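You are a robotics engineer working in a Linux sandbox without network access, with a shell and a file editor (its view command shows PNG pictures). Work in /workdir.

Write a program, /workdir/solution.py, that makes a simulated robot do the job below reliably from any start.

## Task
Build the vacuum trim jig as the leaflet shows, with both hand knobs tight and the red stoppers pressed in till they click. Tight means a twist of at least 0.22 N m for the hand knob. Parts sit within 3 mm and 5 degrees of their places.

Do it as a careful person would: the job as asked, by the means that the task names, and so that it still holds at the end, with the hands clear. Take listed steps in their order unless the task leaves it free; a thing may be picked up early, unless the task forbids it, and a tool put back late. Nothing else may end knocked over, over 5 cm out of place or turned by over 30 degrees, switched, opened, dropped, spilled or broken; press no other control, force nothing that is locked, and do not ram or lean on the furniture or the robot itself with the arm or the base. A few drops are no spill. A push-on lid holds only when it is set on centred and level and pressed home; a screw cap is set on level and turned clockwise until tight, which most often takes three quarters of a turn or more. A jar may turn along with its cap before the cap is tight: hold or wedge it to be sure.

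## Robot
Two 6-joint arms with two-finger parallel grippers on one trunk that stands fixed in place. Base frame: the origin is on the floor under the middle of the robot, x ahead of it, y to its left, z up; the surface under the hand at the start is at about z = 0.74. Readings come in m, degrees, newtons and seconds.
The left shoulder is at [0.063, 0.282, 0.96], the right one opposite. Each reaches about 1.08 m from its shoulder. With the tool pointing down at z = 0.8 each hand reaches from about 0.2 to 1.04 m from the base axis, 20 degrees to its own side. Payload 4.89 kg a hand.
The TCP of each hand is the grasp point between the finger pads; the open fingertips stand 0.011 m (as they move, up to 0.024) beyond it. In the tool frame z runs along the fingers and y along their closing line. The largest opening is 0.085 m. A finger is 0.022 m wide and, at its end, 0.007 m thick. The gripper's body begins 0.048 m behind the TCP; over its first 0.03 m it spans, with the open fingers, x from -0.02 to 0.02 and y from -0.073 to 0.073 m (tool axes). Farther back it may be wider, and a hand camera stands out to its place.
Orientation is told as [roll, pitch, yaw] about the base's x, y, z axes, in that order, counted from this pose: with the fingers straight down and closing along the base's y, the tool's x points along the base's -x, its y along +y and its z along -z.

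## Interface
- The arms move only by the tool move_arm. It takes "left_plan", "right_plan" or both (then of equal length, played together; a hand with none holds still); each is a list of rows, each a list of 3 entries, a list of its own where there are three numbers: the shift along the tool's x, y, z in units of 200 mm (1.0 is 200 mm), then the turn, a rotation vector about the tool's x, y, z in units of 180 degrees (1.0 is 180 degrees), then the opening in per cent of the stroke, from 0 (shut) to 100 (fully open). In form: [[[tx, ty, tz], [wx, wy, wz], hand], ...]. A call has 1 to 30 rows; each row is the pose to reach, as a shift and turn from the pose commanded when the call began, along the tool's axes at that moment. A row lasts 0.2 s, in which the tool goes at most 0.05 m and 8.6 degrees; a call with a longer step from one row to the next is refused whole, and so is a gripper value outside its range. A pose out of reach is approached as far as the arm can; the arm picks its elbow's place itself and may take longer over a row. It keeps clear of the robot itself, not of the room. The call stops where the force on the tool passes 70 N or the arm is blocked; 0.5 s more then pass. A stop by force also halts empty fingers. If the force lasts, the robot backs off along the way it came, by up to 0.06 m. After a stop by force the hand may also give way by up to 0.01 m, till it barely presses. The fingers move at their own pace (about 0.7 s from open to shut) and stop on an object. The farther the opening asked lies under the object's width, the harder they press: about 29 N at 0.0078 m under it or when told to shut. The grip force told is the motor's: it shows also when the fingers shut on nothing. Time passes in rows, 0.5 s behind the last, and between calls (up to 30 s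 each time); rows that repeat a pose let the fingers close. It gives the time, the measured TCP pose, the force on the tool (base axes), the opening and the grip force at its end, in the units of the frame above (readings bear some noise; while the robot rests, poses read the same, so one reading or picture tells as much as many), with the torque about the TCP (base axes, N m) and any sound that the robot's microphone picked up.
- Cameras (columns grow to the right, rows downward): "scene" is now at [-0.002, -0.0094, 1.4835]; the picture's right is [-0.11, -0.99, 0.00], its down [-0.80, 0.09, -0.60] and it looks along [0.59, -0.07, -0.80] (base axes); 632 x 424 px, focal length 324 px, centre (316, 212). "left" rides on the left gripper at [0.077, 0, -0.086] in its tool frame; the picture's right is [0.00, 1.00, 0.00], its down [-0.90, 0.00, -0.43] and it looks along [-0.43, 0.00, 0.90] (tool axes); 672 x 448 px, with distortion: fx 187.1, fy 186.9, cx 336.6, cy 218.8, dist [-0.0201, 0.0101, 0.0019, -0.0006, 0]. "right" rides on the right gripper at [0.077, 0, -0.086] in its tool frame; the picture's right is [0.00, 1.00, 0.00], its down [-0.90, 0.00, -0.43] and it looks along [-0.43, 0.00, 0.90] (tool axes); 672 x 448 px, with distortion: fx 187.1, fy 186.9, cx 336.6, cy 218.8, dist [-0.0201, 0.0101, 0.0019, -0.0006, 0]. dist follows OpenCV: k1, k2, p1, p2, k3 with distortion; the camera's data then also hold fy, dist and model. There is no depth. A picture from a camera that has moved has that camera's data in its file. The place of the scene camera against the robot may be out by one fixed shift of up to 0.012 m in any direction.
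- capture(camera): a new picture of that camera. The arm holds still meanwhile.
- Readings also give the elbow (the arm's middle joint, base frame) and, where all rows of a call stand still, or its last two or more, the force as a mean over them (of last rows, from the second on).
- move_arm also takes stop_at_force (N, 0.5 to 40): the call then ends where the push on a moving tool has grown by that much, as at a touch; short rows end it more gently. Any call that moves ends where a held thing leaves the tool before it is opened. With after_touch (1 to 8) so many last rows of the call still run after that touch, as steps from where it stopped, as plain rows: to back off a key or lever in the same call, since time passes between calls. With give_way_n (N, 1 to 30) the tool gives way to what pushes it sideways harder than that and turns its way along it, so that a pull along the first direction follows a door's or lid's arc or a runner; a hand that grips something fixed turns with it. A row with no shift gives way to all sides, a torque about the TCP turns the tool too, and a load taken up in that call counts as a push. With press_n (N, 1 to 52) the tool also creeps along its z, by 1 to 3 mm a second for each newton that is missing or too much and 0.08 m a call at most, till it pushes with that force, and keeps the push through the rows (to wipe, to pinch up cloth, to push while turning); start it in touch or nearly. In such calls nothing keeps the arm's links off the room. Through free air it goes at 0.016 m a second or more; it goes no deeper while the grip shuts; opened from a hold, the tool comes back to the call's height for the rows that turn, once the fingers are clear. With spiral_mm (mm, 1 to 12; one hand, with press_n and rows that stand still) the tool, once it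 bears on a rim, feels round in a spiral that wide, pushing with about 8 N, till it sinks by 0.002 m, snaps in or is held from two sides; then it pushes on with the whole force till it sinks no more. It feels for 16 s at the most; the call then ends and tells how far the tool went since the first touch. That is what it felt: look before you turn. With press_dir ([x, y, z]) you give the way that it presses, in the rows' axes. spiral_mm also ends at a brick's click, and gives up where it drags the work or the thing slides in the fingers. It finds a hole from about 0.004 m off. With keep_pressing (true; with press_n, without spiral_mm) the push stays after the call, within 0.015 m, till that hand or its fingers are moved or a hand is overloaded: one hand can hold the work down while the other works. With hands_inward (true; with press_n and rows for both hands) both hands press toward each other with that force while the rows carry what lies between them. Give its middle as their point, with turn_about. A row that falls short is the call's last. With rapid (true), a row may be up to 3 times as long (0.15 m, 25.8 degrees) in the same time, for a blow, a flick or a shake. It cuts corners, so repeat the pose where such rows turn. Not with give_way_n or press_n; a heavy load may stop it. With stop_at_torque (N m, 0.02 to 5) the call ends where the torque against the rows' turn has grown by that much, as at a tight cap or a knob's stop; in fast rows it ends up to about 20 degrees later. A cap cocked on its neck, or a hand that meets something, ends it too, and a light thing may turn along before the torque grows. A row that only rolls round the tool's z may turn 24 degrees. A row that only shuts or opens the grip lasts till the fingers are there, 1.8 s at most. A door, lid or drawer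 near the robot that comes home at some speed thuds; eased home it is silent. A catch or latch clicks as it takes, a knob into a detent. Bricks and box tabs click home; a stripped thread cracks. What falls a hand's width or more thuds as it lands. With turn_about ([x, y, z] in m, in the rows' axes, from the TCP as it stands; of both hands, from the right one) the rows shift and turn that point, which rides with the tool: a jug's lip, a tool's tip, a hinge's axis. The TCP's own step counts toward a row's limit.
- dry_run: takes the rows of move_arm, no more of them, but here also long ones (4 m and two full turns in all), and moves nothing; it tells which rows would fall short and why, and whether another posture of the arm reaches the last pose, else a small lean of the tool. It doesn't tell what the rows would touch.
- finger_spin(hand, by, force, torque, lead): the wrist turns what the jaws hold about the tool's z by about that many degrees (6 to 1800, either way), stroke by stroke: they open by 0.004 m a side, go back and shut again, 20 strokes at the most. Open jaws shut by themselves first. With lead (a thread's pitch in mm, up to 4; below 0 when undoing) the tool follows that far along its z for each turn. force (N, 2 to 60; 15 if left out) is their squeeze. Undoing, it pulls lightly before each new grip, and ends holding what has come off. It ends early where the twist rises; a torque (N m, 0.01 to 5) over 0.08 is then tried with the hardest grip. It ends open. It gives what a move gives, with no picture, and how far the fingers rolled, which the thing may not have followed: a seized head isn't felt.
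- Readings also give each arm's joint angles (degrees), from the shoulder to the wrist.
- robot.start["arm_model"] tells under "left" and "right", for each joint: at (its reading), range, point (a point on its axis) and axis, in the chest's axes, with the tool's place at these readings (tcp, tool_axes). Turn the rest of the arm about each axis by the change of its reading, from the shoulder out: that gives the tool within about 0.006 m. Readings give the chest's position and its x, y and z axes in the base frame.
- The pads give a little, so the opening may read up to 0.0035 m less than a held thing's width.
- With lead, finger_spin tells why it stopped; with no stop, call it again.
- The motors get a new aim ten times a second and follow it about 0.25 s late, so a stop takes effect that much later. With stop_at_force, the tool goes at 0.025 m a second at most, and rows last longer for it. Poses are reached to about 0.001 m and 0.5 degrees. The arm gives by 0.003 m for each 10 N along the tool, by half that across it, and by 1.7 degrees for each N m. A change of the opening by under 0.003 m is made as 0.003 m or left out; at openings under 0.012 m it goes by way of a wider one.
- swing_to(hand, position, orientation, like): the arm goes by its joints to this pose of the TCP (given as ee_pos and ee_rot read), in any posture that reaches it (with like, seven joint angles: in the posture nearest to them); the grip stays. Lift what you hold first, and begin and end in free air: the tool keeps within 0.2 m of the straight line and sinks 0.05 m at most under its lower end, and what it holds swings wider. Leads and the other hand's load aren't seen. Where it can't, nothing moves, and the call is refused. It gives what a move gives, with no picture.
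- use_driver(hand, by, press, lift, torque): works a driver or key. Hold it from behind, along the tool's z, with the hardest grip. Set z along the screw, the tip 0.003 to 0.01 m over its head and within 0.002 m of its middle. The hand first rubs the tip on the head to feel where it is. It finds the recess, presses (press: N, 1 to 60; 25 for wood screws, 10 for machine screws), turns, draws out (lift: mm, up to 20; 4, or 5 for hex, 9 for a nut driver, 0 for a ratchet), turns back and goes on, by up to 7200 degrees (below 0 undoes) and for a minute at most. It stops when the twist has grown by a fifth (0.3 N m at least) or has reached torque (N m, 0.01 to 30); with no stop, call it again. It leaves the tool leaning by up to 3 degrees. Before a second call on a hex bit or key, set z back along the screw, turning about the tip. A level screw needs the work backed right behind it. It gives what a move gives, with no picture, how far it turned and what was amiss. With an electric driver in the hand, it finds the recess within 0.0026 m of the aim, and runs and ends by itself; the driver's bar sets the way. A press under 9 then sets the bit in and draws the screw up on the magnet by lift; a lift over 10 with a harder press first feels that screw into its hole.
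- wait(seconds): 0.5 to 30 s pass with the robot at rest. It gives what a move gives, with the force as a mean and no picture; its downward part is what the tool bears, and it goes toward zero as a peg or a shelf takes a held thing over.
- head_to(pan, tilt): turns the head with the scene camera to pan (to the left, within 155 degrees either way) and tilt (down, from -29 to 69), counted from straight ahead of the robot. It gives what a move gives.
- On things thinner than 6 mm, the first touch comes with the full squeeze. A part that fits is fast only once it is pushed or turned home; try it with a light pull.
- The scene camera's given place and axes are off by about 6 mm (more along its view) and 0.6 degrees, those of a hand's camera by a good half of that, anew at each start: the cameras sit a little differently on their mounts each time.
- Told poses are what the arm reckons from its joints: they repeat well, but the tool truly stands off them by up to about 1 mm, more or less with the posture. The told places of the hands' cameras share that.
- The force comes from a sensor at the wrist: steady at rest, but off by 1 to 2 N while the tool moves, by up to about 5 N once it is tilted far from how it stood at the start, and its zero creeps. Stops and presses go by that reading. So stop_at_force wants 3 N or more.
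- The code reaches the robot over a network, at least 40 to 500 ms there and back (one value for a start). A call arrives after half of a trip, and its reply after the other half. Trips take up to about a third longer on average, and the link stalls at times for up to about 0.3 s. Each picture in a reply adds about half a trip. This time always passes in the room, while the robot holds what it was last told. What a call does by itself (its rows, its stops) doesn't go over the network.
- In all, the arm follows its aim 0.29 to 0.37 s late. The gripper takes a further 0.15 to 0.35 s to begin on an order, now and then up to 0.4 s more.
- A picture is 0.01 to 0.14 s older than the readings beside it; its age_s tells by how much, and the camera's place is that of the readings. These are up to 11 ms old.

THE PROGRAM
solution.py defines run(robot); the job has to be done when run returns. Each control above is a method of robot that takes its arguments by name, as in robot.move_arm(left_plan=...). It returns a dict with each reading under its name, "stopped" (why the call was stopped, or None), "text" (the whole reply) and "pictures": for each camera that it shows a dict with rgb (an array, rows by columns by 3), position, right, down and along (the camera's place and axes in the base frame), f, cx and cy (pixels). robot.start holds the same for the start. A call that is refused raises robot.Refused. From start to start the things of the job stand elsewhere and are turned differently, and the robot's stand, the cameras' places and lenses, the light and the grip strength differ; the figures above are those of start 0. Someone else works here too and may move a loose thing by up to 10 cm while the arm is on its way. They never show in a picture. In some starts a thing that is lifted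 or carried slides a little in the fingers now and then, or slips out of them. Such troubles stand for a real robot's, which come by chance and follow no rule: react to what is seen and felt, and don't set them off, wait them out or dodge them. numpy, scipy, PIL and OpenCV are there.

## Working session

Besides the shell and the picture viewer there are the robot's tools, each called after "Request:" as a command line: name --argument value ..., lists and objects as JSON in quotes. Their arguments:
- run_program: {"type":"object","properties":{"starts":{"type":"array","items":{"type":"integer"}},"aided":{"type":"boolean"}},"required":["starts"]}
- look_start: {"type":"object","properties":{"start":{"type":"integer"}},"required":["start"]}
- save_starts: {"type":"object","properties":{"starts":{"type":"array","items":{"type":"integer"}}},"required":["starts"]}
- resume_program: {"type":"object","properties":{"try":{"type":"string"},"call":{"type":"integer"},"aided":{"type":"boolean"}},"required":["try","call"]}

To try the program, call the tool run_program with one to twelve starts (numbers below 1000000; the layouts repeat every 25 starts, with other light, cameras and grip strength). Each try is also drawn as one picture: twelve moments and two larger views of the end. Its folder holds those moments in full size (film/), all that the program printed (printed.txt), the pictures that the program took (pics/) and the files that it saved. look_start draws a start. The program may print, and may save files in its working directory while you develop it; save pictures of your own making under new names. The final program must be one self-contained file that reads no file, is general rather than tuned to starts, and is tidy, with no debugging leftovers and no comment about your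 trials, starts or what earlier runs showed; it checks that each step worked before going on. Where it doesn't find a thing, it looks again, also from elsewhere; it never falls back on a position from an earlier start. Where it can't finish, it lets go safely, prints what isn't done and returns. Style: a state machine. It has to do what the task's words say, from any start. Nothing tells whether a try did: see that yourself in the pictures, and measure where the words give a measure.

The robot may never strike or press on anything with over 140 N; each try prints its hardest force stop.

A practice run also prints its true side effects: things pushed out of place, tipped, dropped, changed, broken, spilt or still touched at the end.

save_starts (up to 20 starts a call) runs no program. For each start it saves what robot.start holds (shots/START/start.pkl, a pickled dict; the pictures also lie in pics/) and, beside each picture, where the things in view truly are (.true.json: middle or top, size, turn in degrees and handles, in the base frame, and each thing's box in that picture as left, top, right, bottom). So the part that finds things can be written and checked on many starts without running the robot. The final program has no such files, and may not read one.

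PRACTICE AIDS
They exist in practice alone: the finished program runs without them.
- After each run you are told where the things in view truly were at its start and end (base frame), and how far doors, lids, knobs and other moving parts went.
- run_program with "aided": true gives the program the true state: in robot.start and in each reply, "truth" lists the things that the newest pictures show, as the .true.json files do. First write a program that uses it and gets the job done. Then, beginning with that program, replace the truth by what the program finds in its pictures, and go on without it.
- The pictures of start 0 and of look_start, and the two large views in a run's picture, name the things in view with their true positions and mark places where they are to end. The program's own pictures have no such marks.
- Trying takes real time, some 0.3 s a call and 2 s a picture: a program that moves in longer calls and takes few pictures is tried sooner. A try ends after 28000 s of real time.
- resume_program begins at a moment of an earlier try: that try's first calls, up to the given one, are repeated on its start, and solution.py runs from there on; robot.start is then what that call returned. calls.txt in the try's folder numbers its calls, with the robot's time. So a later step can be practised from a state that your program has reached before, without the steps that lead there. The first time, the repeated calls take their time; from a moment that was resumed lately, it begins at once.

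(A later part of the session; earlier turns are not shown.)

```bash
cd /workdir; cat src/c_parts.py src/d_hand.py
```

```text
# ---------------------------------------------------------------- the parts

def base_shape():
    shape = Shape(4.0)
    shape.block(350, 190, 3, 25, 'wood', corner=6)
    shape.paint(rounded(160.3, 20), 25, 'yellow', (0, -79))
    shape.prints.append(np.c_[rounded(76, 18) + (0, -79), np.full(5, 25)] * MM)
    for side in (-1, 1):
        shape.paint(rounded(261.2, 17), 25, None, (0, 52 * side))
        shape.paint(circle(16.5), 25, None, (153 * side, 66))
        shape.paint(circle(8.5), 25, None, (153 * side, -66))
        shape.rod(7.7, 30, 112.5, None, (80 * side, 0))
    return shape


def rack_shape():
    shape = Shape(4.0)
    shape.block(340, 90, 0, 19, 'board', corner=5)
    for y in (-24, 24):
        for x, diameter in ((-140, 11.6), (-84, 9.6), (84, 12.7), (140, 17.8)):
            shape.paint(circle(diameter), 19, None, (x, y))
        for x in (-28, 28):
            shape.rod(6, 19, 25, None, (x, y))
    return shape


def rest_shape():
    shape = Shape(4.0)
    shape.block(80, 16, 0, 4, 'wood')
    for x in (-45, 45):
        shape.block(10, 120, 0, 14, 'wood', at=(x, 0))
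    return shape


def leaflet_shape():
    shape = Shape(8.0)
    page = pose((0, -0.0965, 0.002), turn('x', 62))
    shape.block(420, 297, -3, 0, 'white', at=(0, 148.5), frame=page)
    shape.prints.append(apply(page, np.c_[rounded(460, 320) + (0, 155), np.zeros(5)] * MM))
    shape.solid(rounded(420, 100), 0, 160, (0, 47))
    return shape


def long_wall_shape():
    shape = Shape(3.0)
    shape.solid(rounded(260, 11), 0, 63, (0, -2.5))
    shape.skin(rounded(260, 16), 0, 63, 'brown')
    top = [(-130, -8), (-130, 8)]
    for x in (-115, 0, 115):
        top += [(x - 8, 8), (x - 8, 3), (x + 8, 3), (x + 8, 8)]
    top += [(130, 8), (130, -8), (-130, -8)]
    for a, b in zip(top, top[1:]):
        if a[1] == b[1] == 8:
            shape.solid(rounded(b[0] - a[0], 10), 0, 63, ((a[0] + b[0]) / 2, 3))
        if a[1] != 3:
            shape.line([(*a, 0), (*a, 63)])
        for z in (0, 63):
            shape.line([(*a, z), (*b, z)], spacing=2.0 if np.hypot(*np.subtract(a, b)) < 20 else 4.0)
    return shape


def cross_wall_shape(holes=False, nipple=False):
    shape = Shape(3.0)
    shape.block(15, 97, 0, 55, 'wood')
    if holes:
        for x in (-7.5, 7.5):
            for y in (-22, 22):
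                shape.paint(circle(24), x, None, (-24.5, y), ALONG_X)
    if nipple:
        shape.paint(circle(7.5), -7.5, None, (-27, 0), ALONG_X)
        shape.rod(17.5, 7.5, 12, 'brass', (-27, 0), ALONG_X)
        shape.rod(11.5, 12, 29.3, 'brass', (-27, 0), ALONG_X)
    return shape


def gasket_shape():
    shape = Shape(4.0)
    shape.skin(rounded(260, 120), 0, 4, 'green')
    for z in (0, 4):
        shape.loop(rounded(260, 120), z)
        shape.paint(rounded(132, 88), z, None)
        for side in (-1, 1):
            shape.paint(rounded(13, 88), z, None, (100.5 * side, 0))
    for side in (-1, 1):
        for z in (0, 4):
            shape.paint(circle(9.6), z, None, (80 * side, 0))
        shape.solid(rounded(260, 16), 0, 4, (0, 52 * side))
        shape.solid(rounded(28, 100), 0, 4, (80 * side, 0))
        shape.solid(rounded(23, 100), 0, 4, (118.5 * side, 0))
    return shape


def nest_shape():
    shape = Shape(4.0)
    shape.block(270, 128, 0, 12, 'black', corner=10)
    shape.block(96, 42, 12, 28, 'black', corner=10)
    shape.paint(rounded(250.8, 110.8, 15.9), 12, None)
    shape.paint(rounded(245.2, 105.2, 13.1), 12, 'black')
    for side in (-1, 1):
        shape.paint(circle(9.9), 12, None, (80 * side, 0))
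        shape.paint(circle(12), 12, None, (62 * side, -32))
        shape.paint(circle(10.5), 28, None, (28 * side, 0))
    return shape


def crown_shape():
    shape = Shape(2.5)
    shape.block(96, 42, 0, 22, 'yellow', corner=10)
    shape.paint(rounded(84.3, 30.3, 9.5), 22, None)
    shape.paint(rounded(79.7, 25.7, 7.2), 22, 'yellow')
    for side in (-1, 1):
        for z in (0, 22):
            shape.paint(circle(11), z, None, (28 * side, 0))
    return shape


def turned_shape(colour, steps, bore=None):
    """A round part from its steps, each a diameter and the height of its top."""
    shape, low = Shape(1.8), 0
    for diameter, high in steps:
        shape.rod(diameter, low, high, colour)
        low = high
    for z in (0, low) if bore else ():
        shape.paint(circle(bore), z, None)
    return shape


def ball_shape():
    shape = turned_shape('steel', [(7.5, 14), (15.5, 24), (6, 28.5)])
    shape.ball(12, 34, 'steel')
    return shape


def knob_shape():
    shape = Shape(2.2)
    shape.rod(18, 0, 2, 'brass')
    shape.paint(circle(8), 0, None)
    shape.rod(19.6, 2, 14, 'black')
    shape.block(44, 12, 14.3, 29.7, 'black', corner=3)
    return shape


SHAPES = {'base': base_shape(), 'rack': rack_shape(), 'rest': rest_shape(), 'leaflet': leaflet_shape(),
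          'long wall': long_wall_shape(),
          'plain wall': cross_wall_shape(), 'baffle': cross_wall_shape(holes=True),
          'hose wall': cross_wall_shape(nipple=True), 'gasket': gasket_shape(), 'nest': nest_shape(),
          'crown': crown_shape(), 'ball': ball_shape(), 'knob': knob_shape(),
          'bushing': turned_shape('brass', [(15.6, 15.5), (24, 24)], bore=9.3),
          'stopper': turned_shape('red', [(10.6, 9), (17.6, 21)]),
          'ring': turned_shape('steel', [(22, 10)], bore=8.6), 'dowel': turned_shape('steel', [(9.2, 34)])}


# ---------------------------------------------------------------- the hand's own shape

def fingertip(width):
    """How far the fingertips stand beyond the TCP at an opening."""
    return np.sqrt(0.0605 ** 2 - (width / 2 - 0.0051) ** 2) - 0.0362


def finger_prisms(width):
    """Pad, backing and linkage of the finger on the +y side: outlines in y and z, and half widths in x (mm)."""
    inner, tip = width / 2 / MM, fingertip(width) / MM
    knee = np.interp(inner, (0, 24, 43), (56, 64, 61)), np.interp(inner, (0, 24, 43), (-61, -73, -86))
    return [([(inner, tip), (inner + 7, tip), (inner + 7, tip - 38), (inner, tip - 38)], 11),
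            ([(inner + 7, tip - 5), (inner + 13, tip - 6), (inner + 13, tip - 38), (inner + 7, tip - 38)], 8),
            ([(inner + 2, tip - 37), (inner + 15, tip - 37), (inner + 29, tip - 44), (inner + 29, tip - 54),
              (inner + 2, tip - 54)], 16),
            ([(inner + 29, tip - 46), (knee[0] + 8, knee[1] + 2), (knee[0] + 4, knee[1] - 7),
              (knee[0] - 9, knee[1] - 3), (inner + 17, tip - 50)], 19),
            ([(inner + 2, tip - 48), (inner + 15, tip - 52), (22, -82), (6, -80)], 19.5)]


def prism(outline, half, offset=0.0):
    """Corners of a prism over an outline in the tool's y and z, from sizes in mm."""
    return np.concatenate([np.c_[np.full(len(outline), offset + x), outline] for x in (-half, half)]) * MM


def finger_hulls(width):
    """The convex pieces of both fingers and the palm, in the tool's frame."""
    hulls = [prism(np.array(outline) * (side, 1), half) for outline, half in finger_prisms(width) for side in (-1, 1)]
    return hulls + [np.r_[prism([(-19, -47), (19, -47)], 12), prism([(-38, -75), (38, -75), (38, -97), (-38, -97)], 19)]]


@cache
def hand_hull(narrow, wide):
    """The hand as its fingers go from one opening to another, and the room that each of its pieces wants."""
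    pieces = [np.r_[a, b] for a, b in zip(finger_hulls(narrow), finger_hulls(wide))]
    pieces += [np.concatenate([np.c_[circle(78)[::5], np.full(11, z)] for z in (-93, -300)]) * MM,
               prism(rounded(42, 100) + (0, -136), 14, -42), prism(rounded(52, 34) + (0, -100), 16, 83),
               prism(rounded(36, 40) + (0, -125), 25, 55)]
    wanted = np.array([0, 0, 0.3, 0.3, 2, 2, 3, 3, 2, 2, 3, 8, 6, 6, 8]) * MM
    return Hull(pieces, np.concatenate([np.roll(SIDES[1:8], k, 1) for k in range(3)])), wanted[:, None]


WRIST_HOUSING = Hull([0.068 * np.concatenate([np.roll(sign * SIDES[:8], k, 1) for k in range(3) for sign in (-1, 1)])], SIDES)
```

```bash
cd /workdir; cat src/e_view.py
```

```text
# ---------------------------------------------------------------- pictures

HUES = {'red': (-20, 17, 0.35), 'brown': (17, 51, 0.2), 'board': (42, 63, 0.22), 'wood': (48, 92, 0.17),
        'brass': (66, 110, 0.35), 'yellow': (68, 110, 0.38), 'green': (125, 175, 0.22)}


def ramp(value, low, high):
    return np.clip((value - low) / (high - low), 0, 1)


def likeness(colour, rgb):
    """How well pixels, scaled so that the bench is 1, agree with a material's colour: from 0 to 1."""
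    red, green, blue = np.moveaxis(np.log(np.maximum(rgb, 0) + 0.08), -1, 0)
    light, depth = (red + green + blue) / 3, np.hypot(red - green, green - blue)
    if colour == 'black':
        return ramp(light, 0, -0.5) * ramp(depth + 0.25 * np.minimum(light, 0), 0.2, 0.08)
    if colour == 'steel':
        return ramp(depth + 0.15 * np.minimum(light, 0), 0.36, 0.16) * ramp(light, -1.2, -0.7)
    if colour == 'grey':
        return ramp(depth, 0.26, 0.12)
    if colour == 'white':
        return ramp(np.minimum(np.minimum(red, green), blue), 0.05, 0.45)
    hue = np.degrees(np.arctan2(green - blue, red - green))
    low, high, least = HUES[colour]
    least = least * (1 - 0.55 * ramp(light, 0.3, 0.6))
    return ramp(hue, low - 4, low + 4) * ramp(hue, high + 4, high - 4) * ramp(depth, 0.7 * least, 1.3 * least)


def worth_of(colour, rgb, strange):
    """What pixels say for a part of a colour: much where they agree with it and nothing else explains them."""
    alike = likeness(colour, rgb)
    if colour == 'steel':
        return strange * (0.2 + 0.55 * alike * ramp(rgb.mean(-1), 0.7, 1.3)) - 0.6 * (1 - alike) * (1 - strange)
    against, favour = {'wood': (0.3, 0.05), 'black': (0.5, 0.45)}.get(colour, (0.6, 0.6))
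    return favour * alike * strange - against * (1 - alike)


def edge_field(image, scale):
    """Edge strength from 0 to 1 as a vector at twice the edge normal's angle, in two channels."""
    dx, dy = (cv2.Sobel(image, cv2.CV_32F, *order, scale=1 / 8) for order in ((1, 0), (0, 1)))
    xx, yy, xy = (dx * dx).sum(-1), (dy * dy).sum(-1), (dx * dy).sum(-1)
    return np.dstack([xx - yy, 2 * xy]) / (xx + yy + scale ** 2)[..., None]


def read(image, pixels, mode=cv2.INTER_LINEAR):
    return cv2.remap(image, np.float32(pixels), None, mode, borderMode=cv2.BORDER_REPLICATE)


def doubled(along):
    """The edge field that edges with these directions in the picture would give."""
    x, y = np.moveaxis(unit(along), -1, 0)
    return np.stack([y * y - x * x, -2 * x * y], -1)


class Camera:
    """What stays the same from picture to picture: a camera's place on its hand and its colour of the bench."""

    def __init__(self):
        self.mount = CAMERA_MOUNT.copy()
        self.white = np.full(3, 128, np.float32)

    def balance(self, views, points):
        """Takes the commonest colour at these points of the bench as neutral."""
        samples = []
        for view in views:
            pixels = view.project(points)
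            samples.append(view.sample(pixels[None])[0][view.shows(pixels)] * self.white)
        samples = np.concatenate(samples) + 1
        samples = samples[samples[:, 1] > 0.5 * np.median(samples[:, 1])]
        tints = np.diff(np.log(samples), axis=1)
        tint = np.zeros(2)
        for width in (0.25, 0.2, 0.15, 0.1, 0.07, 0.05, 0.05):
            near = np.linalg.norm(tints - tint, axis=1) < width
            tint = np.median(tints[near], axis=0) if near.any() else tint
        self.white = np.float32(np.median(samples[near] if near.any() else samples, axis=0))


class View:
    """One picture, and where it was taken from."""

    def __init__(self, picture, camera, width=None):
        self.rgb, self.camera = picture['rgb'], camera
        told = pose(picture['position'], np.array([picture[k] for k in ('right', 'down', 'along')]).T)
        told[:3, :3] = from_rotvec(rotvec(told[:3, :3]))
        self.tool = told @ inverse(CAMERA_MOUNT)
        self.focal = np.array([picture['f'], picture.get('fy', picture['f'])])
        self.centre = np.array([picture['cx'], picture['cy']])
        self.distortion = picture.get('dist', np.zeros(5))
        self.width = width
        self.known_edges = self.strange = None
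        self.mask_fingers()

    @property
    def place(self):
        return self.tool @ self.camera.mount

    @property
    def eye(self):
        return self.place[:3, 3]

    @cached_property
    def smooth(self):
        return cv2.GaussianBlur(self.rgb.astype(np.float32), (0, 0), 0.6)

    def mask_fingers(self):
        hidden = np.zeros(self.rgb.shape[:2], np.uint8)
        for corners in [] if self.width is None else finger_hulls(self.width):
            local = apply(inverse(self.camera.mount), corners)
            pixels = local[:, :2] / np.maximum(local[:, 2:], 0.004) * self.focal + self.centre
            cv2.fillConvexPoly(hidden, cv2.convexHull(np.rint(pixels).astype(np.int32)), 1)
        self.open = np.pad(cv2.dilate(hidden, np.ones((5, 5), np.uint8))[3:-3, 3:-3] == 0, 3)

    def project(self, points):
        local = apply(inverse(self.place), points)
        depth = np.maximum(local[..., 2], 0.2 * np.hypot(local[..., 0], local[..., 1]) + 1e-6)
        x, y = local[..., 0] / depth, local[..., 1] / depth
        k1, k2, p1, p2, _ = self.distortion
        r = x * x + y * y
        gain = 1 + r * (k1 + k2 * r)
        bent = np.stack([x * gain + 2 * p1 * x * y + p2 * (r + 2 * x * x),
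                         y * gain + 2 * p2 * x * y + p1 * (r + 2 * y * y)], -1)
        return bent * self.focal + self.centre

    def shows(self, pixels):
        column, row = (np.clip(np.rint(pixels[..., k]), 0, self.open.shape[1 - k] - 1).astype(int) for k in (0, 1))
        return self.open[row, column]

    def sees(self, points, others=()):
        seen = self.shows(self.project(points))
        seen[seen] = ~hidden_by(others, points[seen], self.eye)
        return seen

    def sample(self, pixels, mode=cv2.INTER_LINEAR):
        return read(self.smooth, pixels, mode) / self.camera.white

    def discounting(self, known):
        """This view, with maps of the edges that known things make and of the pixels that they don't explain."""
        view, rgb = copy(self), self.smooth / self.camera.white
        view.known_edges = np.zeros((*self.open.shape, 2), np.float32)
        usual, bare = np.zeros(self.open.shape, np.float32), self.open.copy()
        for thing in known:
            if not self.shows(self.project(apply(thing.pose, thing.shape.edges[:, :3]))).any():
                continue
            points, along, _ = visible_edges(self, thing, [t for t in known if t is not thing])
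            pixels, half = self.project(points), along * thing.shape.spacing * MM / 2
            ends = np.stack([self.project(points - half), self.project(points + half)], 1)
            for (a, b), direction in zip(np.rint(ends).astype(int).tolist(), doubled(ends[:, 1] - pixels).tolist()):
                cv2.line(view.known_edges, a, b, direction, 4)
            cover = self.cover([apply(thing.pose, piece) for piece in thing.shape.pieces])
            bare &= cv2.erode(cover, np.ones((5, 5), np.uint8)) == 0
            inside = cv2.dilate(cover, np.ones((5, 5), np.uint8)) > 0
            for colour in set(thing.shape.colours) - {None}:
                usual[inside] = np.maximum(usual[inside], likeness(colour, rgb[inside]))
            usual[self.cover([apply(thing.pose, outline) for outline in thing.shape.prints]) > 0] = 2
        light = np.log(rgb.mean(2) + 0.08)
        grey = np.float32(likeness('grey', rgb) * bare)
        level = cv2.GaussianBlur(light * grey, (0, 0), 20) / (cv2.GaussianBlur(grey, (0, 0), 20) + 1e-3)
        view.strange = np.float32(1 - np.maximum(usual, grey * ramp(np.abs(light - level + 0.04), 0.36, 0.16)))
        return view

    def cover(self, hulls):
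        """A mask of the pixels that convex bodies cover."""
        mask = np.zeros(self.rgb.shape[:2], np.uint8)
        for corners in hulls:
            pixels = self.project(np.r_[corners, (corners + np.roll(corners, 1, 0)) / 2])
            cv2.fillConvexPoly(mask, cv2.convexHull(np.rint(pixels).astype(np.int32)), 1)
        return mask


class Thing:
    """A part or a piece of the bench's furniture, and where it is."""

    def __init__(self, kind, T):
        self.kind, self.shape, self.pose = kind, SHAPES[kind], T

    @property
    def middle(self):
        return apply(self.pose, self.shape.middle)

    @property
    def corners(self):
        return apply(self.pose, self.shape.corners)

    def touches(self, point, margin):
        local = apply(inverse(self.pose), point)[:, None]
        return any(np.maximum(normals @ local - high, low - normals @ local).max() < margin
                   for normals, low, high in self.shape.solids)


def clearance(hull, poses, things, enough=0.015):
    """For each piece of a hull and each of its poses: how far it is from the things and the bench, up to enough."""
    least = np.zeros((hull.corners.shape[1], len(poses)))
    for first in range(0, len(poses), 1000):
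        batch, part = poses[first:first + 1000], least[:, first:first + 1000]
        extent = hull.corners @ np.float32(batch[:, :3, :3]).transpose(2, 1, 0).reshape(3, -1)
        low, high = (bound.reshape(-1, 3, len(batch)) + batch[:, :3, 3].T for bound in (extent.min(0), extent.max(0)))
        part[:] = np.minimum(low[:, 2] - TABLE, enough)
        for thing in things:
            corners = thing.corners[..., None]
            near = ((low < corners.max(0) + enough) & (high > corners.min(0) - enough)).all(1).any(0)
            if near.any():
                part[:, near] = np.minimum(part[:, near], thing.shape.hull.distance(hull, inverse(thing.pose) @ batch[near]))
    return least


def hidden_by(things, points, eye):
    """Whether any of the things lies between the points and the eye."""
    hidden = np.zeros(len(points), bool)
    sights = unit(points - eye)
    for thing in things:
        towards = thing.middle - eye
        near = np.flatnonzero((sights @ towards) ** 2 > towards @ towards - thing.shape.radius ** 2)
        if len(near):
            back = inverse(thing.pose)
            hidden[near] |= thing.shape.hides(apply(back, points[near]), apply(back, eye))
    return hidden


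# ---------------------------------------------------------------- fitting shapes to pictures

def visible_edges(view, thing, others):
    """Points on the edges that a view shows of a thing, their directions, and the lengths they stand for."""
    T = thing.pose
    points, along, length = (a[0] for a in thing.shape.outline(apply(inverse(T), view.eye)[None]))
    points, along = apply(T, points), along @ T[:3, :3].T
    seen = length > 0
    seen[seen] = view.sees(points[seen], others)
    return points[seen], along[seen], length[seen]


def edge_offsets(view, thing, reach, others=()):
    """Looks across each visible edge of a thing, by reach pixels, for the edge in the picture.

    Gives a row for each edge point: the point, how its offset grows as it moves (pixels per m),
    the offset, how clear the edge is there, and the length that the point stands for.
    """
    points, along, length = visible_edges(view, thing, others)
    if not len(points):
        return np.zeros((0, 9))
    pixels = view.project(points)
    rates = (view.project(points[:, None] + np.eye(3) * 1e-4) - pixels[:, None]) / 1e-4
    tangent = np.einsum('ni,nij->nj', along, rates)
    span = np.minimum(np.linalg.norm(tangent, axis=1) * length / 3, 1.5)
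    tangent = unit(tangent)
    normal = tangent[:, ::-1] * (1, -1)
    span *= view.shows(pixels + 2 * normal) & view.shows(pixels - 2 * normal)
    if view.known_edges is not None:
        known = read(view.known_edges, pixels[None], cv2.INTER_NEAREST)[0]
        span *= ramp((known * doubled(tangent)).sum(1), 0.85, 0.4)
    steps = np.arange(-np.ceil(reach * 2) - 3, np.ceil(reach * 2) + 4) / 2
    line = pixels[:, None] + steps[:, None] * normal[:, None]
    before, after = (view.sample(line + side * tangent[:, None], cv2.INTER_CUBIC) for side in (-0.6, 0.6))
    profile = (before + after) / 2
    slope = np.linalg.norm(profile[:, 2:] - profile[:, :-2], axis=2)
    skew = np.linalg.norm(after - before, axis=2)[:, 2:-2] / 1.2
    left, middle, right = slope[:, :-2], slope[:, 1:-1], slope[:, 2:]
    clear = np.maximum(middle ** 2 - 1.5 * skew ** 2, 0) / (middle ** 2 + 0.05 ** 2)
    clear *= (middle >= left) & (middle >= right)
    pick = np.arange(len(points)), (clear * middle ** 0.3 * np.exp(-(steps[2:-2] / reach) ** 2)).argmax(1)
    bend = np.maximum(2 * middle[pick] - left[pick] - right[pick], 1e-6)
    offset = steps[2:-2][pick[1]] + np.clip((right[pick] - left[pick]) / bend / 4, -0.25, 0.25)
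    return np.c_[points, np.einsum('nij,nj->ni', rates, normal), offset, clear[pick], span]


def levers(rows, about):
    """How the offsets of edge points grow with a shift and a turn about a point."""
    return np.c_[rows[:, 3:6], np.cross(rows[:, :3] - about, rows[:, 3:6])]


def robust_step(J, rows, reach, prior, pull=0):
    """Least squares that lets go of stray edges; prior and pull draw the answer to where it is expected."""
    offset, step = rows[:, 6], np.zeros(J.shape[1])
    for _ in range(4):
        weight = rows[:, 7] * rows[:, 8] / (1 + ((offset - J @ step) / (0.35 * reach)) ** 2) ** 2
        step = np.linalg.solve(J.T @ (J * weight[:, None]) + prior, J.T @ (weight * offset) + pull)
    return step


def twisted(T, twist, about):
    R = from_rotvec(twist[3:])
    return pose(R @ (T[:3, 3] - about) + about + twist[:3], R @ T[:3, :3])


def spread(shift, degrees):
    """Expected errors of a pose along and about three axes."""
    return np.r_[np.broadcast_to(shift, 3), np.radians(np.broadcast_to(degrees, 3))]


FLAT = spread((0.02, 0.02, 1e-5), (0.001, 0.001, 10))
FREE = spread(0.01, 20)
WIDE, NEAR = (7, 5, 3.5, 2.5, 1.8, 1.4), (3.5, 2.5, 1.8, 1.4, 1.4)


def refine(views, group, errors, reaches, others=(), axes=np.eye(3)):
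    """Moves a group of things as one body till their edges lie on those in the pictures."""
    turned = np.kron(np.eye(2), axes)
    prior, total = turned @ np.diag(errors ** -2.0) @ turned.T, np.zeros(6)
    for reach in reaches:
        about = group[0].middle
        rows = np.concatenate([edge_offsets(view, thing, reach, [t for t in (*group, *others) if t is not thing])
                               for view in views for thing in group])
        step = robust_step(levers(rows, about), rows, reach, prior, -prior @ total)
        total += step
        for thing in group:
            thing.pose = twisted(thing.pose, step, about)


def calibrate(views, things, reaches):
    """Finds where the cameras truly sit on the hands, together with things that lie flat on the bench."""
    cameras = list(dict.fromkeys(view.camera for view in views))
    prior = np.diag(np.concatenate([FLAT] * len(things) + [spread(0.006, 0.3)] * len(cameras)) ** -2.0)
    for reach in reaches:
        blocks, jacobians = [], []
        for view in views:
            for k, thing in enumerate(things):
                rows = edge_offsets(view, thing, reach, [t for t in things if t is not thing])
                J = np.zeros((len(rows), len(things) + len(cameras), 6))
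                J[:, k] = levers(rows, thing.middle)
                J[:, len(things) + cameras.index(view.camera)] = (
                    -levers(rows, view.eye) @ np.kron(np.eye(2), view.place[:3, :3]))
                blocks.append(rows)
                jacobians.append(J.reshape(len(rows), len(prior)))
        steps = robust_step(np.concatenate(jacobians), np.concatenate(blocks), reach, prior).reshape(-1, 6)
        for thing, step in zip(things, steps):
            thing.pose = twisted(thing.pose, step, thing.middle)
        for camera, step in zip(cameras, steps[len(things):]):
            camera.mount = camera.mount @ pose(step[:3], from_rotvec(step[3:]))
    for view in views:
        view.mask_fingers()


class Rating:
    """How well pictures bear out a thing at its pose: the shares of its edges and its colour that they show."""

    def __init__(self, views, thing, others=()):
        found = agreed = self.length = self.area = self.evidence = 0.0
        shape = thing.shape
        for view in views:
            rows = edge_offsets(view, thing, 1.4, others)
            pixels = view.project(rows[:, :3])
            crowd = np.exp(-((pixels[:, None] - pixels) ** 2).sum(-1) / 4) @ rows[:, 8] * 0.85
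            length = rows[:, 8] / np.maximum(crowd, 1)
            found += length @ (rows[:, 7] * np.exp(-rows[:, 6] ** 2))
            self.length += length.sum()
            points = apply(thing.pose, shape.faces[:, :3])
            area = shape.showing(apply(inverse(thing.pose), view.eye)[None])[0]
            area[area > 0] *= view.sees(points[area > 0], others)
            area *= (view.focal[0] / np.linalg.norm(points - view.eye, axis=1) / 3) ** 2
            for colour in set(shape.colours[area > 0]):
                mine = (shape.colours == colour) & (area > 0)
                pixels = view.project(points[mine])[None]
                rgb, strange = view.sample(pixels)[0], 1 if view.strange is None else read(view.strange, pixels)[0]
                agreed += area[mine] @ likeness(colour, rgb)
                self.evidence += area[mine] @ worth_of(colour, rgb, np.maximum(strange, 0))
            self.area += area.sum()
        self.edges = found / max(self.length, 1)
        self.colour = agreed / max(self.area, 1)
        self.evidence += found - 0.3 * self.length
```

```bash
cd /workdir; cat src/f_find.py src/g_small.py
```

```text
# ---------------------------------------------------------------- finding large parts

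def grid(frame, xs, ys, z):
    return apply(frame, np.stack([*np.meshgrid(xs, ys), np.full((len(ys), len(xs)), z)], -1))


class Region:
    """A rectangle of the bench, in the frame of a pose on its top."""

    def __init__(self, frame, x_range, y_range):
        self.frame, self.x_range, self.y_range = frame, x_range, y_range

    def points(self, pitch, z=0.0):
        return grid(self.frame, np.arange(*self.x_range, pitch), np.arange(*self.y_range, pitch), z)


def peaks(score, count, apart):
    """Rows and columns of the highest local maxima."""
    top = (score == ndimage.maximum_filter(score, 2 * apart + 1)) & (score > 0)
    return np.argwhere(top)[np.argsort(-score[top])[:count]]


def flat_candidates(views, kind, rest, level, region, count, others):
    """Poses where a part's face at a level over the bench shows alike in all views; rest is how it lies."""
    pitch, shape = 0.003, SHAPES[kind]
    edges, faces = apply(rest, shape.edges[:, :3]), apply(rest, shape.faces[:, :3])
    on_edge = np.abs(edges[:, 2] - level) < MM
    on_face = (np.abs(faces[:, 2] - level) < MM) & (shape.faces[:, 3:6] @ rest[2, :3] > 0.9) & shape.colours.astype(bool)
    names, counts = np.unique(shape.colours[on_face], return_counts=True)
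    colour = names[counts.argmax()]
    on_face &= shape.colours == colour
    points = region.points(pitch, level)
    field, weights = np.zeros(points.shape, np.float32), np.zeros(points.shape[:2], np.float32)
    for view in views:
        steep = unit(view.eye - points)[..., 2]
        pixels = view.project(points)
        weight = view.shows(pixels) * ramp(steep, 0.3, 1) ** 2
        image = view.sample(pixels)
        field += weight[..., None] * np.dstack([edge_field(image, 0.08), likeness(colour, image) - 0.7])
        weights += weight
    field /= weights[..., None] + 0.02
    half = int(np.linalg.norm(edges[on_edge, :2], axis=1).max() / pitch) + 3
    field = np.pad(field, ((half, half), (half, half), (0, 0)))
    best, best_yaw = np.full(weights.shape, -np.inf), np.zeros(weights.shape)
    for yaw in np.arange(0, 180, min(75 / half, 5)):
        R = turn('z', yaw)
        template = np.zeros((2 * half + 1, 2 * half + 1, 3), np.float32)
        column, row = np.rint((edges[on_edge] @ R.T)[:, :2] / pitch + half).astype(int).T
        along = (shape.edges[on_edge, 3:6] @ (R @ rest[:3, :3]).T)[:, :2]
        share = shape.edges[on_edge, 6:] / shape.edges[on_edge, 6].sum()
        np.add.at(template[..., :2], (row, column), doubled(along) * share)
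        column, row = np.rint((faces[on_face] @ R.T)[:, :2] / pitch + half).astype(int).T
        np.add.at(template[..., 2], (row, column), 0.7 / on_face.sum())
        score = cv2.matchTemplate(field, cv2.GaussianBlur(template, (0, 0), 0.6), cv2.TM_CCORR)
        best_yaw[score > best] = yaw
        best = np.maximum(best, score)
    for thing in others:
        best[thing.shape.hides(apply(inverse(thing.pose), points - (level - 0.01) * UP), np.array([0, 0, 1.0]))] = -1
    return [pose(points[row, column] - level * UP, region.frame[:3, :3] @ turn('z', best_yaw[row, column])) @ rest
            for row, column in peaks(best, count, 6)]


def nearest_views(views, thing, count):
    """The views that show most of a thing."""
    points = apply(thing.pose, thing.shape.edges[::4, :3])
    worth = [(view.sees(points) / np.linalg.norm(points - view.eye, axis=1) ** 2).sum() for view in views]
    return [views[k] for k in np.argsort(worth)[::-1][:count]]


def find_flat(views, kinds, rest, level, region, count, others):
    """Rated guesses at parts of one outline, of any of these kinds and turned either way, the best first."""
    guesses = []
    for T in flat_candidates(views, kinds[0], rest, level, region, count, others):
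        first = Thing(kinds[0], T)
        mine = nearest_views(views, first, 6)
        refine(mine, [first], FLAT, (4, 2.5, 1.8), others)
        for kind in kinds:
            for flip in (0, 180):
                thing = Thing(kind, twisted(first.pose, np.r_[0, 0, 0, 0, 0, np.radians(flip)], first.middle))
                refine(mine, [thing], FLAT, (1.8, 1.4), others)
                guesses.append((Rating(mine, thing, others), thing))
    return sorted(guesses, key=lambda guess: -guess[0].evidence)


def find_leaflet(view, bench):
    """The leaflet's stand behind the base, as the pose whose page is brightest against what lies round it."""
    rim = SHAPES['leaflet'].edges[::4, :3]
    page = SHAPES['leaflet'].edges[:, :3].mean(0)
    best = bench @ pose((0, 0.3, 0))
    for step, counts in ((0.02, (14, 6, 4)), (0.008, (4, 4, 3)), (0.003, (4, 4, 3))):
        poses = np.array([best @ flat_pose(x * step, y * step, 0, yaw * step * 250)
                          for x, y, yaw in product(*(range(-n, n + 1) for n in counts))])
        inside, outside = (np.einsum('hij,nj->hni', poses[:, :3, :3], page + (1 + k * (3 * step + 0.015)) * (rim - page))
                           + poses[:, None, :3, 3] for k in (-1, 1))
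        within, without = view.project(inside), view.project(outside)
        whiter = likeness('white', view.sample(within)) - likeness('white', view.sample(without))
        best = poses[(whiter * view.shows(within) * view.shows(without)).sum(1).argmax()]
    return Thing('leaflet', best)


# ---------------------------------------------------------------- finding small parts

RESTING_TILTS = {'ball': (0, 92), 'bushing': (0, 77, 180), 'stopper': (0, 69, 180), 'dowel': (0, 90),
                 'ring': (0, 90), 'knob': (0, 102, 180)}
SMALL = tuple(RESTING_TILTS)
TWO_ENDED = ('dowel', 'ring')


def novelty(view):
    """Where a picture shows colours, or edges of many directions, that no known thing accounts for."""
    usable = view.open & (view.strange >= 0)
    field = edge_field(cv2.GaussianBlur(view.smooth, (0, 0), 0.6) / view.camera.white, 0.07)
    field *= (cv2.erode(np.uint8(usable & ~view.known_edges.any(2)), np.ones((3, 3), np.uint8)) > 0)[..., None]
    strength = cv2.GaussianBlur(np.linalg.norm(field, axis=2), (0, 0), 5)
    corners = strength - 0.8 * np.linalg.norm(cv2.GaussianBlur(field, (0, 0), 5), axis=2)
    strange = cv2.GaussianBlur(view.strange * usable, (0, 0), 5)
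    return corners * (0.5 + strange) + 0.08 * strange ** 2


def loose_spots(views, known, region, count):
    """Points in space where all views agree that something unknown lies."""
    points = np.array([region.points(0.004, level) for level in (0.008, 0.02, 0.032)])
    total, weights = np.zeros(points.shape[:3]), np.zeros(points.shape[:3])
    for view in views:
        seen = np.linalg.norm(points - view.eye, axis=-1) < 0.33
        seen[seen] = view.sees(points[seen], known)
        column, row = np.rint(view.project(points[seen])).astype(int).T
        weight = np.linalg.norm(points[seen] - view.eye, axis=1) ** -3
        total[seen] += weight * np.log(novelty(view)[row, column] + 0.02)
        weights[seen] += weight
    score = np.exp((total + 15 * np.log(0.02)) / (weights + 15)) - 0.04
    return [points[score[:, row, column].argmax(), row, column] for row, column in peaks(score.max(0), count, 3)]


@cache
def attitudes(kind):
    """Rotations that cover all ways in which a small part can lie."""
    count, spins = (200, range(0, 180, 15)) if kind == 'knob' else (420, [0])
    heights, bearings = 1 - 2 * np.arange(count) / (count - 1), np.arange(count) * 137.508
    return np.array([turn('z', bearing) @ turn('x', np.degrees(np.arccos(height))) @ turn('z', spin)
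                     for height, bearing in zip(heights, bearings) for spin in spins
                     if height > -0.01 or kind not in TWO_ENDED])


class Patch:
    """The part of a view round a point, as a camera aimed at that point would show it, at 1 mm a pixel."""

    BODY, SHIFT = 28, 22

    def __init__(self, view, centre, others):
        self.sight = centre - view.eye
        self.distance = np.linalg.norm(self.sight)
        self.axes = aligning(UP, unit(self.sight))
        self.zoom = view.focal[0] / self.distance * MM / 3
        steps = np.arange(-self.BODY - self.SHIFT, self.BODY + self.SHIFT + 1) * MM
        points = grid(pose(centre, self.axes), steps, steps, 0)
        pixels = view.project(points)
        self.image, self.strange = view.sample(pixels), np.maximum(read(view.strange, pixels), 0)
        known = read(view.known_edges, pixels, cv2.INTER_NEAREST)
        fresh = ramp((known * unit(read(edge_field(view.smooth, 1), pixels))).sum(-1), 0.85, 0.4)
        self.edges = edge_field(self.image, 0.04) * fresh[..., None]
        nearer = points + (view.eye - points) * 0.02 / self.distance
        self.seen = view.sees(nearer.reshape(-1, 3), [t for t in others if t.kind in SMALL or t.middle[2] > centre[2]])
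        self.seen = self.seen.reshape(points.shape[:2])

    def amount(self, colour):
        """The area in square mm that has this colour, near the middle."""
        core = slice(self.SHIFT + 10, -self.SHIFT - 10)
        return (likeness(colour, self.image) * self.strange * self.seen)[core, core].sum()

    def cells(self, offsets):
        local = offsets @ self.axes
        xy = local[..., :2] * self.distance / (self.distance + local[..., 2:])
        column, row = np.moveaxis(np.clip(np.rint(xy / MM), -self.BODY, self.BODY).astype(int) + self.BODY, -1, 0)
        return row * (2 * self.BODY + 1) + column

    def scores(self, shape, rotations, offsets):
        """The evidence for a shape in each of the rotations, with its middle at each of the offsets."""
        side = 2 * self.BODY + 1
        colours = sorted(set(shape.colours) - {None})
        layers = np.dstack([self.edges, np.ones(self.seen.shape)]
                           + [worth_of(c, self.image, self.strange) for c in colours]) * self.seen[..., None]
        layers = cv2.GaussianBlur(np.float32(layers), (0, 0), 0.8)
        windows = np.lib.stride_tricks.sliding_window_view(layers, (side, side), (0, 1))[::2, ::2]
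        eyes = shape.middle - self.sight @ rotations
        points, along, length = shape.outline(eyes)
        along = (along @ rotations.transpose(0, 2, 1) @ self.axes)[..., :2]
        length = length * np.linalg.norm(along, axis=-1) / MM * self.zoom
        edge_cells = self.cells((points - shape.middle) @ rotations.transpose(0, 2, 1))
        face_cells = self.cells((shape.faces[:, :3] - shape.middle) @ rotations.transpose(0, 2, 1))
        face_layer = 3 + np.array([colours.index(c) if c else 0 for c in shape.colours])
        direction = doubled(along)
        values = np.c_[length * direction[..., 0], length * direction[..., 1], -0.2 * length,
                       shape.showing(eyes) / MM ** 2 * self.zoom ** 2]
        cells = np.c_[edge_cells, edge_cells + side ** 2, edge_cells + 2 * side ** 2, face_cells + face_layer * side ** 2]
        used = values != 0
        templates = sparse.csr_matrix((np.float32(values[used]), cells[used], np.r_[0, np.cumsum(used.sum(1))]),
                                      (len(rotations), layers.shape[2] * side ** 2))
        scores = templates @ np.ascontiguousarray(windows.reshape(len(windows) ** 2, -1).T)
        shifts = np.clip(np.rint((offsets @ self.axes)[:, :2] / MM / 2 + self.SHIFT / 2), 0, self.SHIFT).astype(int)
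        return scores[:, shifts[:, 1] * (self.SHIFT + 1) + shifts[:, 0]]


def views_of(views, point, count, others):
    """The nearest views that see a point, from sides as different as may be."""
    around = point + np.r_[np.eye(3), -np.eye(3)[:2]] * 0.008
    worth = {view: view.sees(around, others).mean() ** 2 / np.linalg.norm(point - view.eye) ** 2 for view in views}
    chosen = []
    while len(chosen) < count and worth and max(worth.values()) > 0:
        best = max(worth, key=worth.get)
        chosen.append(best)
        worth = {view: value * ramp(angle_between(view.eye - point, best.eye - point), -5, 25)
                 for view, value in worth.items() if view is not best}
    return chosen


def top_of(things, points):
    """The height of the highest of the things, or of the bench, at these points."""
    top = np.full(len(points), TABLE)
    for thing in things:
        near = np.flatnonzero(np.linalg.norm((points - thing.middle)[:, :2], axis=1) < thing.shape.radius)
        back = inverse(thing.pose)
        above = apply(back, np.c_[points[near, :2], np.full(len(near), 2.0)])
        for solid in thing.shape.solids if len(near) else ():
            enter, leave = crossing(solid, above, -back[:3, 2])
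            top[near] = np.maximum(top[near], np.where(enter < leave, 2.0003 - enter, 0))
    return top


def unlikeliness(thing, others):
    """What speaks against a pose of a small part: that it floats, or sinks into something, or is a rare one."""
    tilt = angle_between(thing.pose[:3, 2], UP)
    if thing.corners[:, 2].max() < top_of(others, thing.middle[None])[0] + 0.006:
        return np.inf
    room = clearance(thing.shape.hull, thing.pose[None], others).min() / MM
    sunk = (TABLE - thing.corners[:, 2].min()) / MM if tilt < 3 else -room
    rare = 8 * (3 < tilt < 177) + 14 * (thing.kind == 'ring' and 20 < tilt < 160) + 20 * (thing.kind == 'ball' and tilt > 110)
    return rare + 4 * max(room - 1.2, 0) + 4 * max(sunk - 2, 0)


class Guess:
    """A small part at a pose, with what the pictures and its support say for it."""

    def __init__(self, views, thing, others):
        self.thing, self.rating = thing, Rating(views, thing, others)
        self.worth = self.rating.evidence - unlikeliness(thing, others)


def rest_on(thing, others):
    """Lets a part down onto what is just under it, or lifts it out of that; tells whether there is such a thing."""
    lifts = np.arange(-4, 4.1, 0.25) * MM
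    free = clearance(thing.shape.hull, np.array([shifted(thing.pose, z * UP) for z in lifts]), others).min(0) > -1e-4
    if free[0] or not free[-1]:
        return False
    thing.pose = shifted(thing.pose, lifts[free][0] * UP)
    return True


def settled(views, thing, others):
    """Refines a small part; where it lies about as such parts come to rest, it is taken to lie just so."""
    refine(views, [thing], FREE, NEAR, others)
    if thing.kind in TWO_ENDED and thing.pose[2, 2] < 0:
        thing.pose = thing.pose @ pose(2 * thing.shape.middle, turn('x', 180))
    R = thing.pose[:3, :3]
    bearing = np.degrees(np.arctan2(R[1, 2], R[0, 2])) + 90
    if thing.kind != 'knob':
        thing.pose[:3, :3] = turn('z', bearing) @ turn('x', angle_between(R[:, 2], UP))
    free = Guess(views, thing, others)
    for tilt in RESTING_TILTS[thing.kind]:
        rest = turn('z', bearing if 0 < tilt < 180 else yaw_of(R)) @ turn('x', tilt)
        off = min(gap(pose(R=R), pose(R=rest @ turn('z', spin)))[1] for spin in (0, 180))
        if (off if thing.kind == 'knob' else angle_between(R[:, 2], rest[:, 2])) < (30 if tilt % 180 == 0 else 12):
            resting = Thing(thing.kind, pose(thing.middle - rest @ thing.shape.middle, rest))
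            refine(views, [resting], spread(0.005, (0.001, 0.001, 10)), NEAR, others)
            if rest_on(resting, others):
                refine(views, [resting], spread((0.005, 0.005, 0.0004), (0.001, 0.001, 10)), NEAR[1:], others)
            guess = Guess(views, resting, others)
            if guess.worth > free.worth - 0.04 * free.rating.length:
                return guess
    return free


def identify(views, spot, kinds, others):
    """Guesses at the small part near a spot: the best for each of the kinds that its colour allows."""
    views = views_of(views, spot, 4, others)
    patches = [Patch(view, spot, others) for view in views]
    if len(patches) < 2:
        return []
    steps = np.arange(-14, 15, 2) * MM
    offsets = np.array(list(product(steps, steps, np.arange(-26, 15, 2) * MM)))
    ground = top_of(others, grid(pose(spot), 2 * steps, 2 * steps, 0).reshape(-1, 3)).max()
    guesses = []
    for kind in kinds:
        shape, rotations = SHAPES[kind], attitudes(kind)
        colour, least = {'stopper': ('red', 50), 'bushing': ('brass', 80), 'knob': ('black', 120)}.get(kind, ('grey', 25))
        if np.mean([patch.amount(colour) for patch in patches]) < least:
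            continue
        scores = sum(patch.scores(shape, rotations, offsets) for patch in patches)
        foot = (rotations[:, 2] @ (shape.corners - shape.middle).T).min(1)[:, None] + spot[2] + offsets[:, 2]
        scores[(foot < TABLE - 0.003) | (foot > ground + 0.004)] = -np.inf
        best, place = scores.max(1), scores.argmax(1)
        tilts = np.degrees(np.arccos(rotations[:, 2, 2]))
        bands = [np.flatnonzero((tilts >= low) & (tilts < high)) for low, high in pairwise((0, 1, 58, 95, 135, 181))]
        starts = [band[best[band].argmax()] for band in bands if len(band)]
        tries = [settled(views, Thing(kind, pose(spot + offsets[place[k]] - rotations[k] @ shape.middle, rotations[k])),
                         others) for k in starts if best[k] > max(0.5 * best.max(), 0)]
        guesses += sorted(tries, key=lambda guess: -guess.worth)[:1]
    return guesses


def find_small(views, wanted, known, region):
    """The wanted small parts, a kind for each, as far as the views show them."""
    found, wanted = [], list(wanted)

    def accept(guesses, least):
        for guess in sorted(guesses, key=lambda guess: -guess.worth):
            thing = guess.thing
            if guess.worth > least and thing.kind in wanted and not any(t.touches(thing.middle, 0.003) for t in found):
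                found.append(thing)
                wanted.remove(thing.kind)

    for least in (24, 10):
        if wanted:
            fresh, guesses = [view.discounting(known + found) for view in views], []
            for spot in loose_spots(fresh, known + found, region, len(wanted) + 5):
                if wanted and not any(thing.touches(spot, 0.004) for thing in found):
                    guesses += identify(fresh, spot, sorted(set(wanted)), known + found)
                    accept(guesses, 70 if {'bushing', 'knob', 'ring', 'stopper'} & set(wanted) else 35)
            accept(guesses, least)
    return found
```

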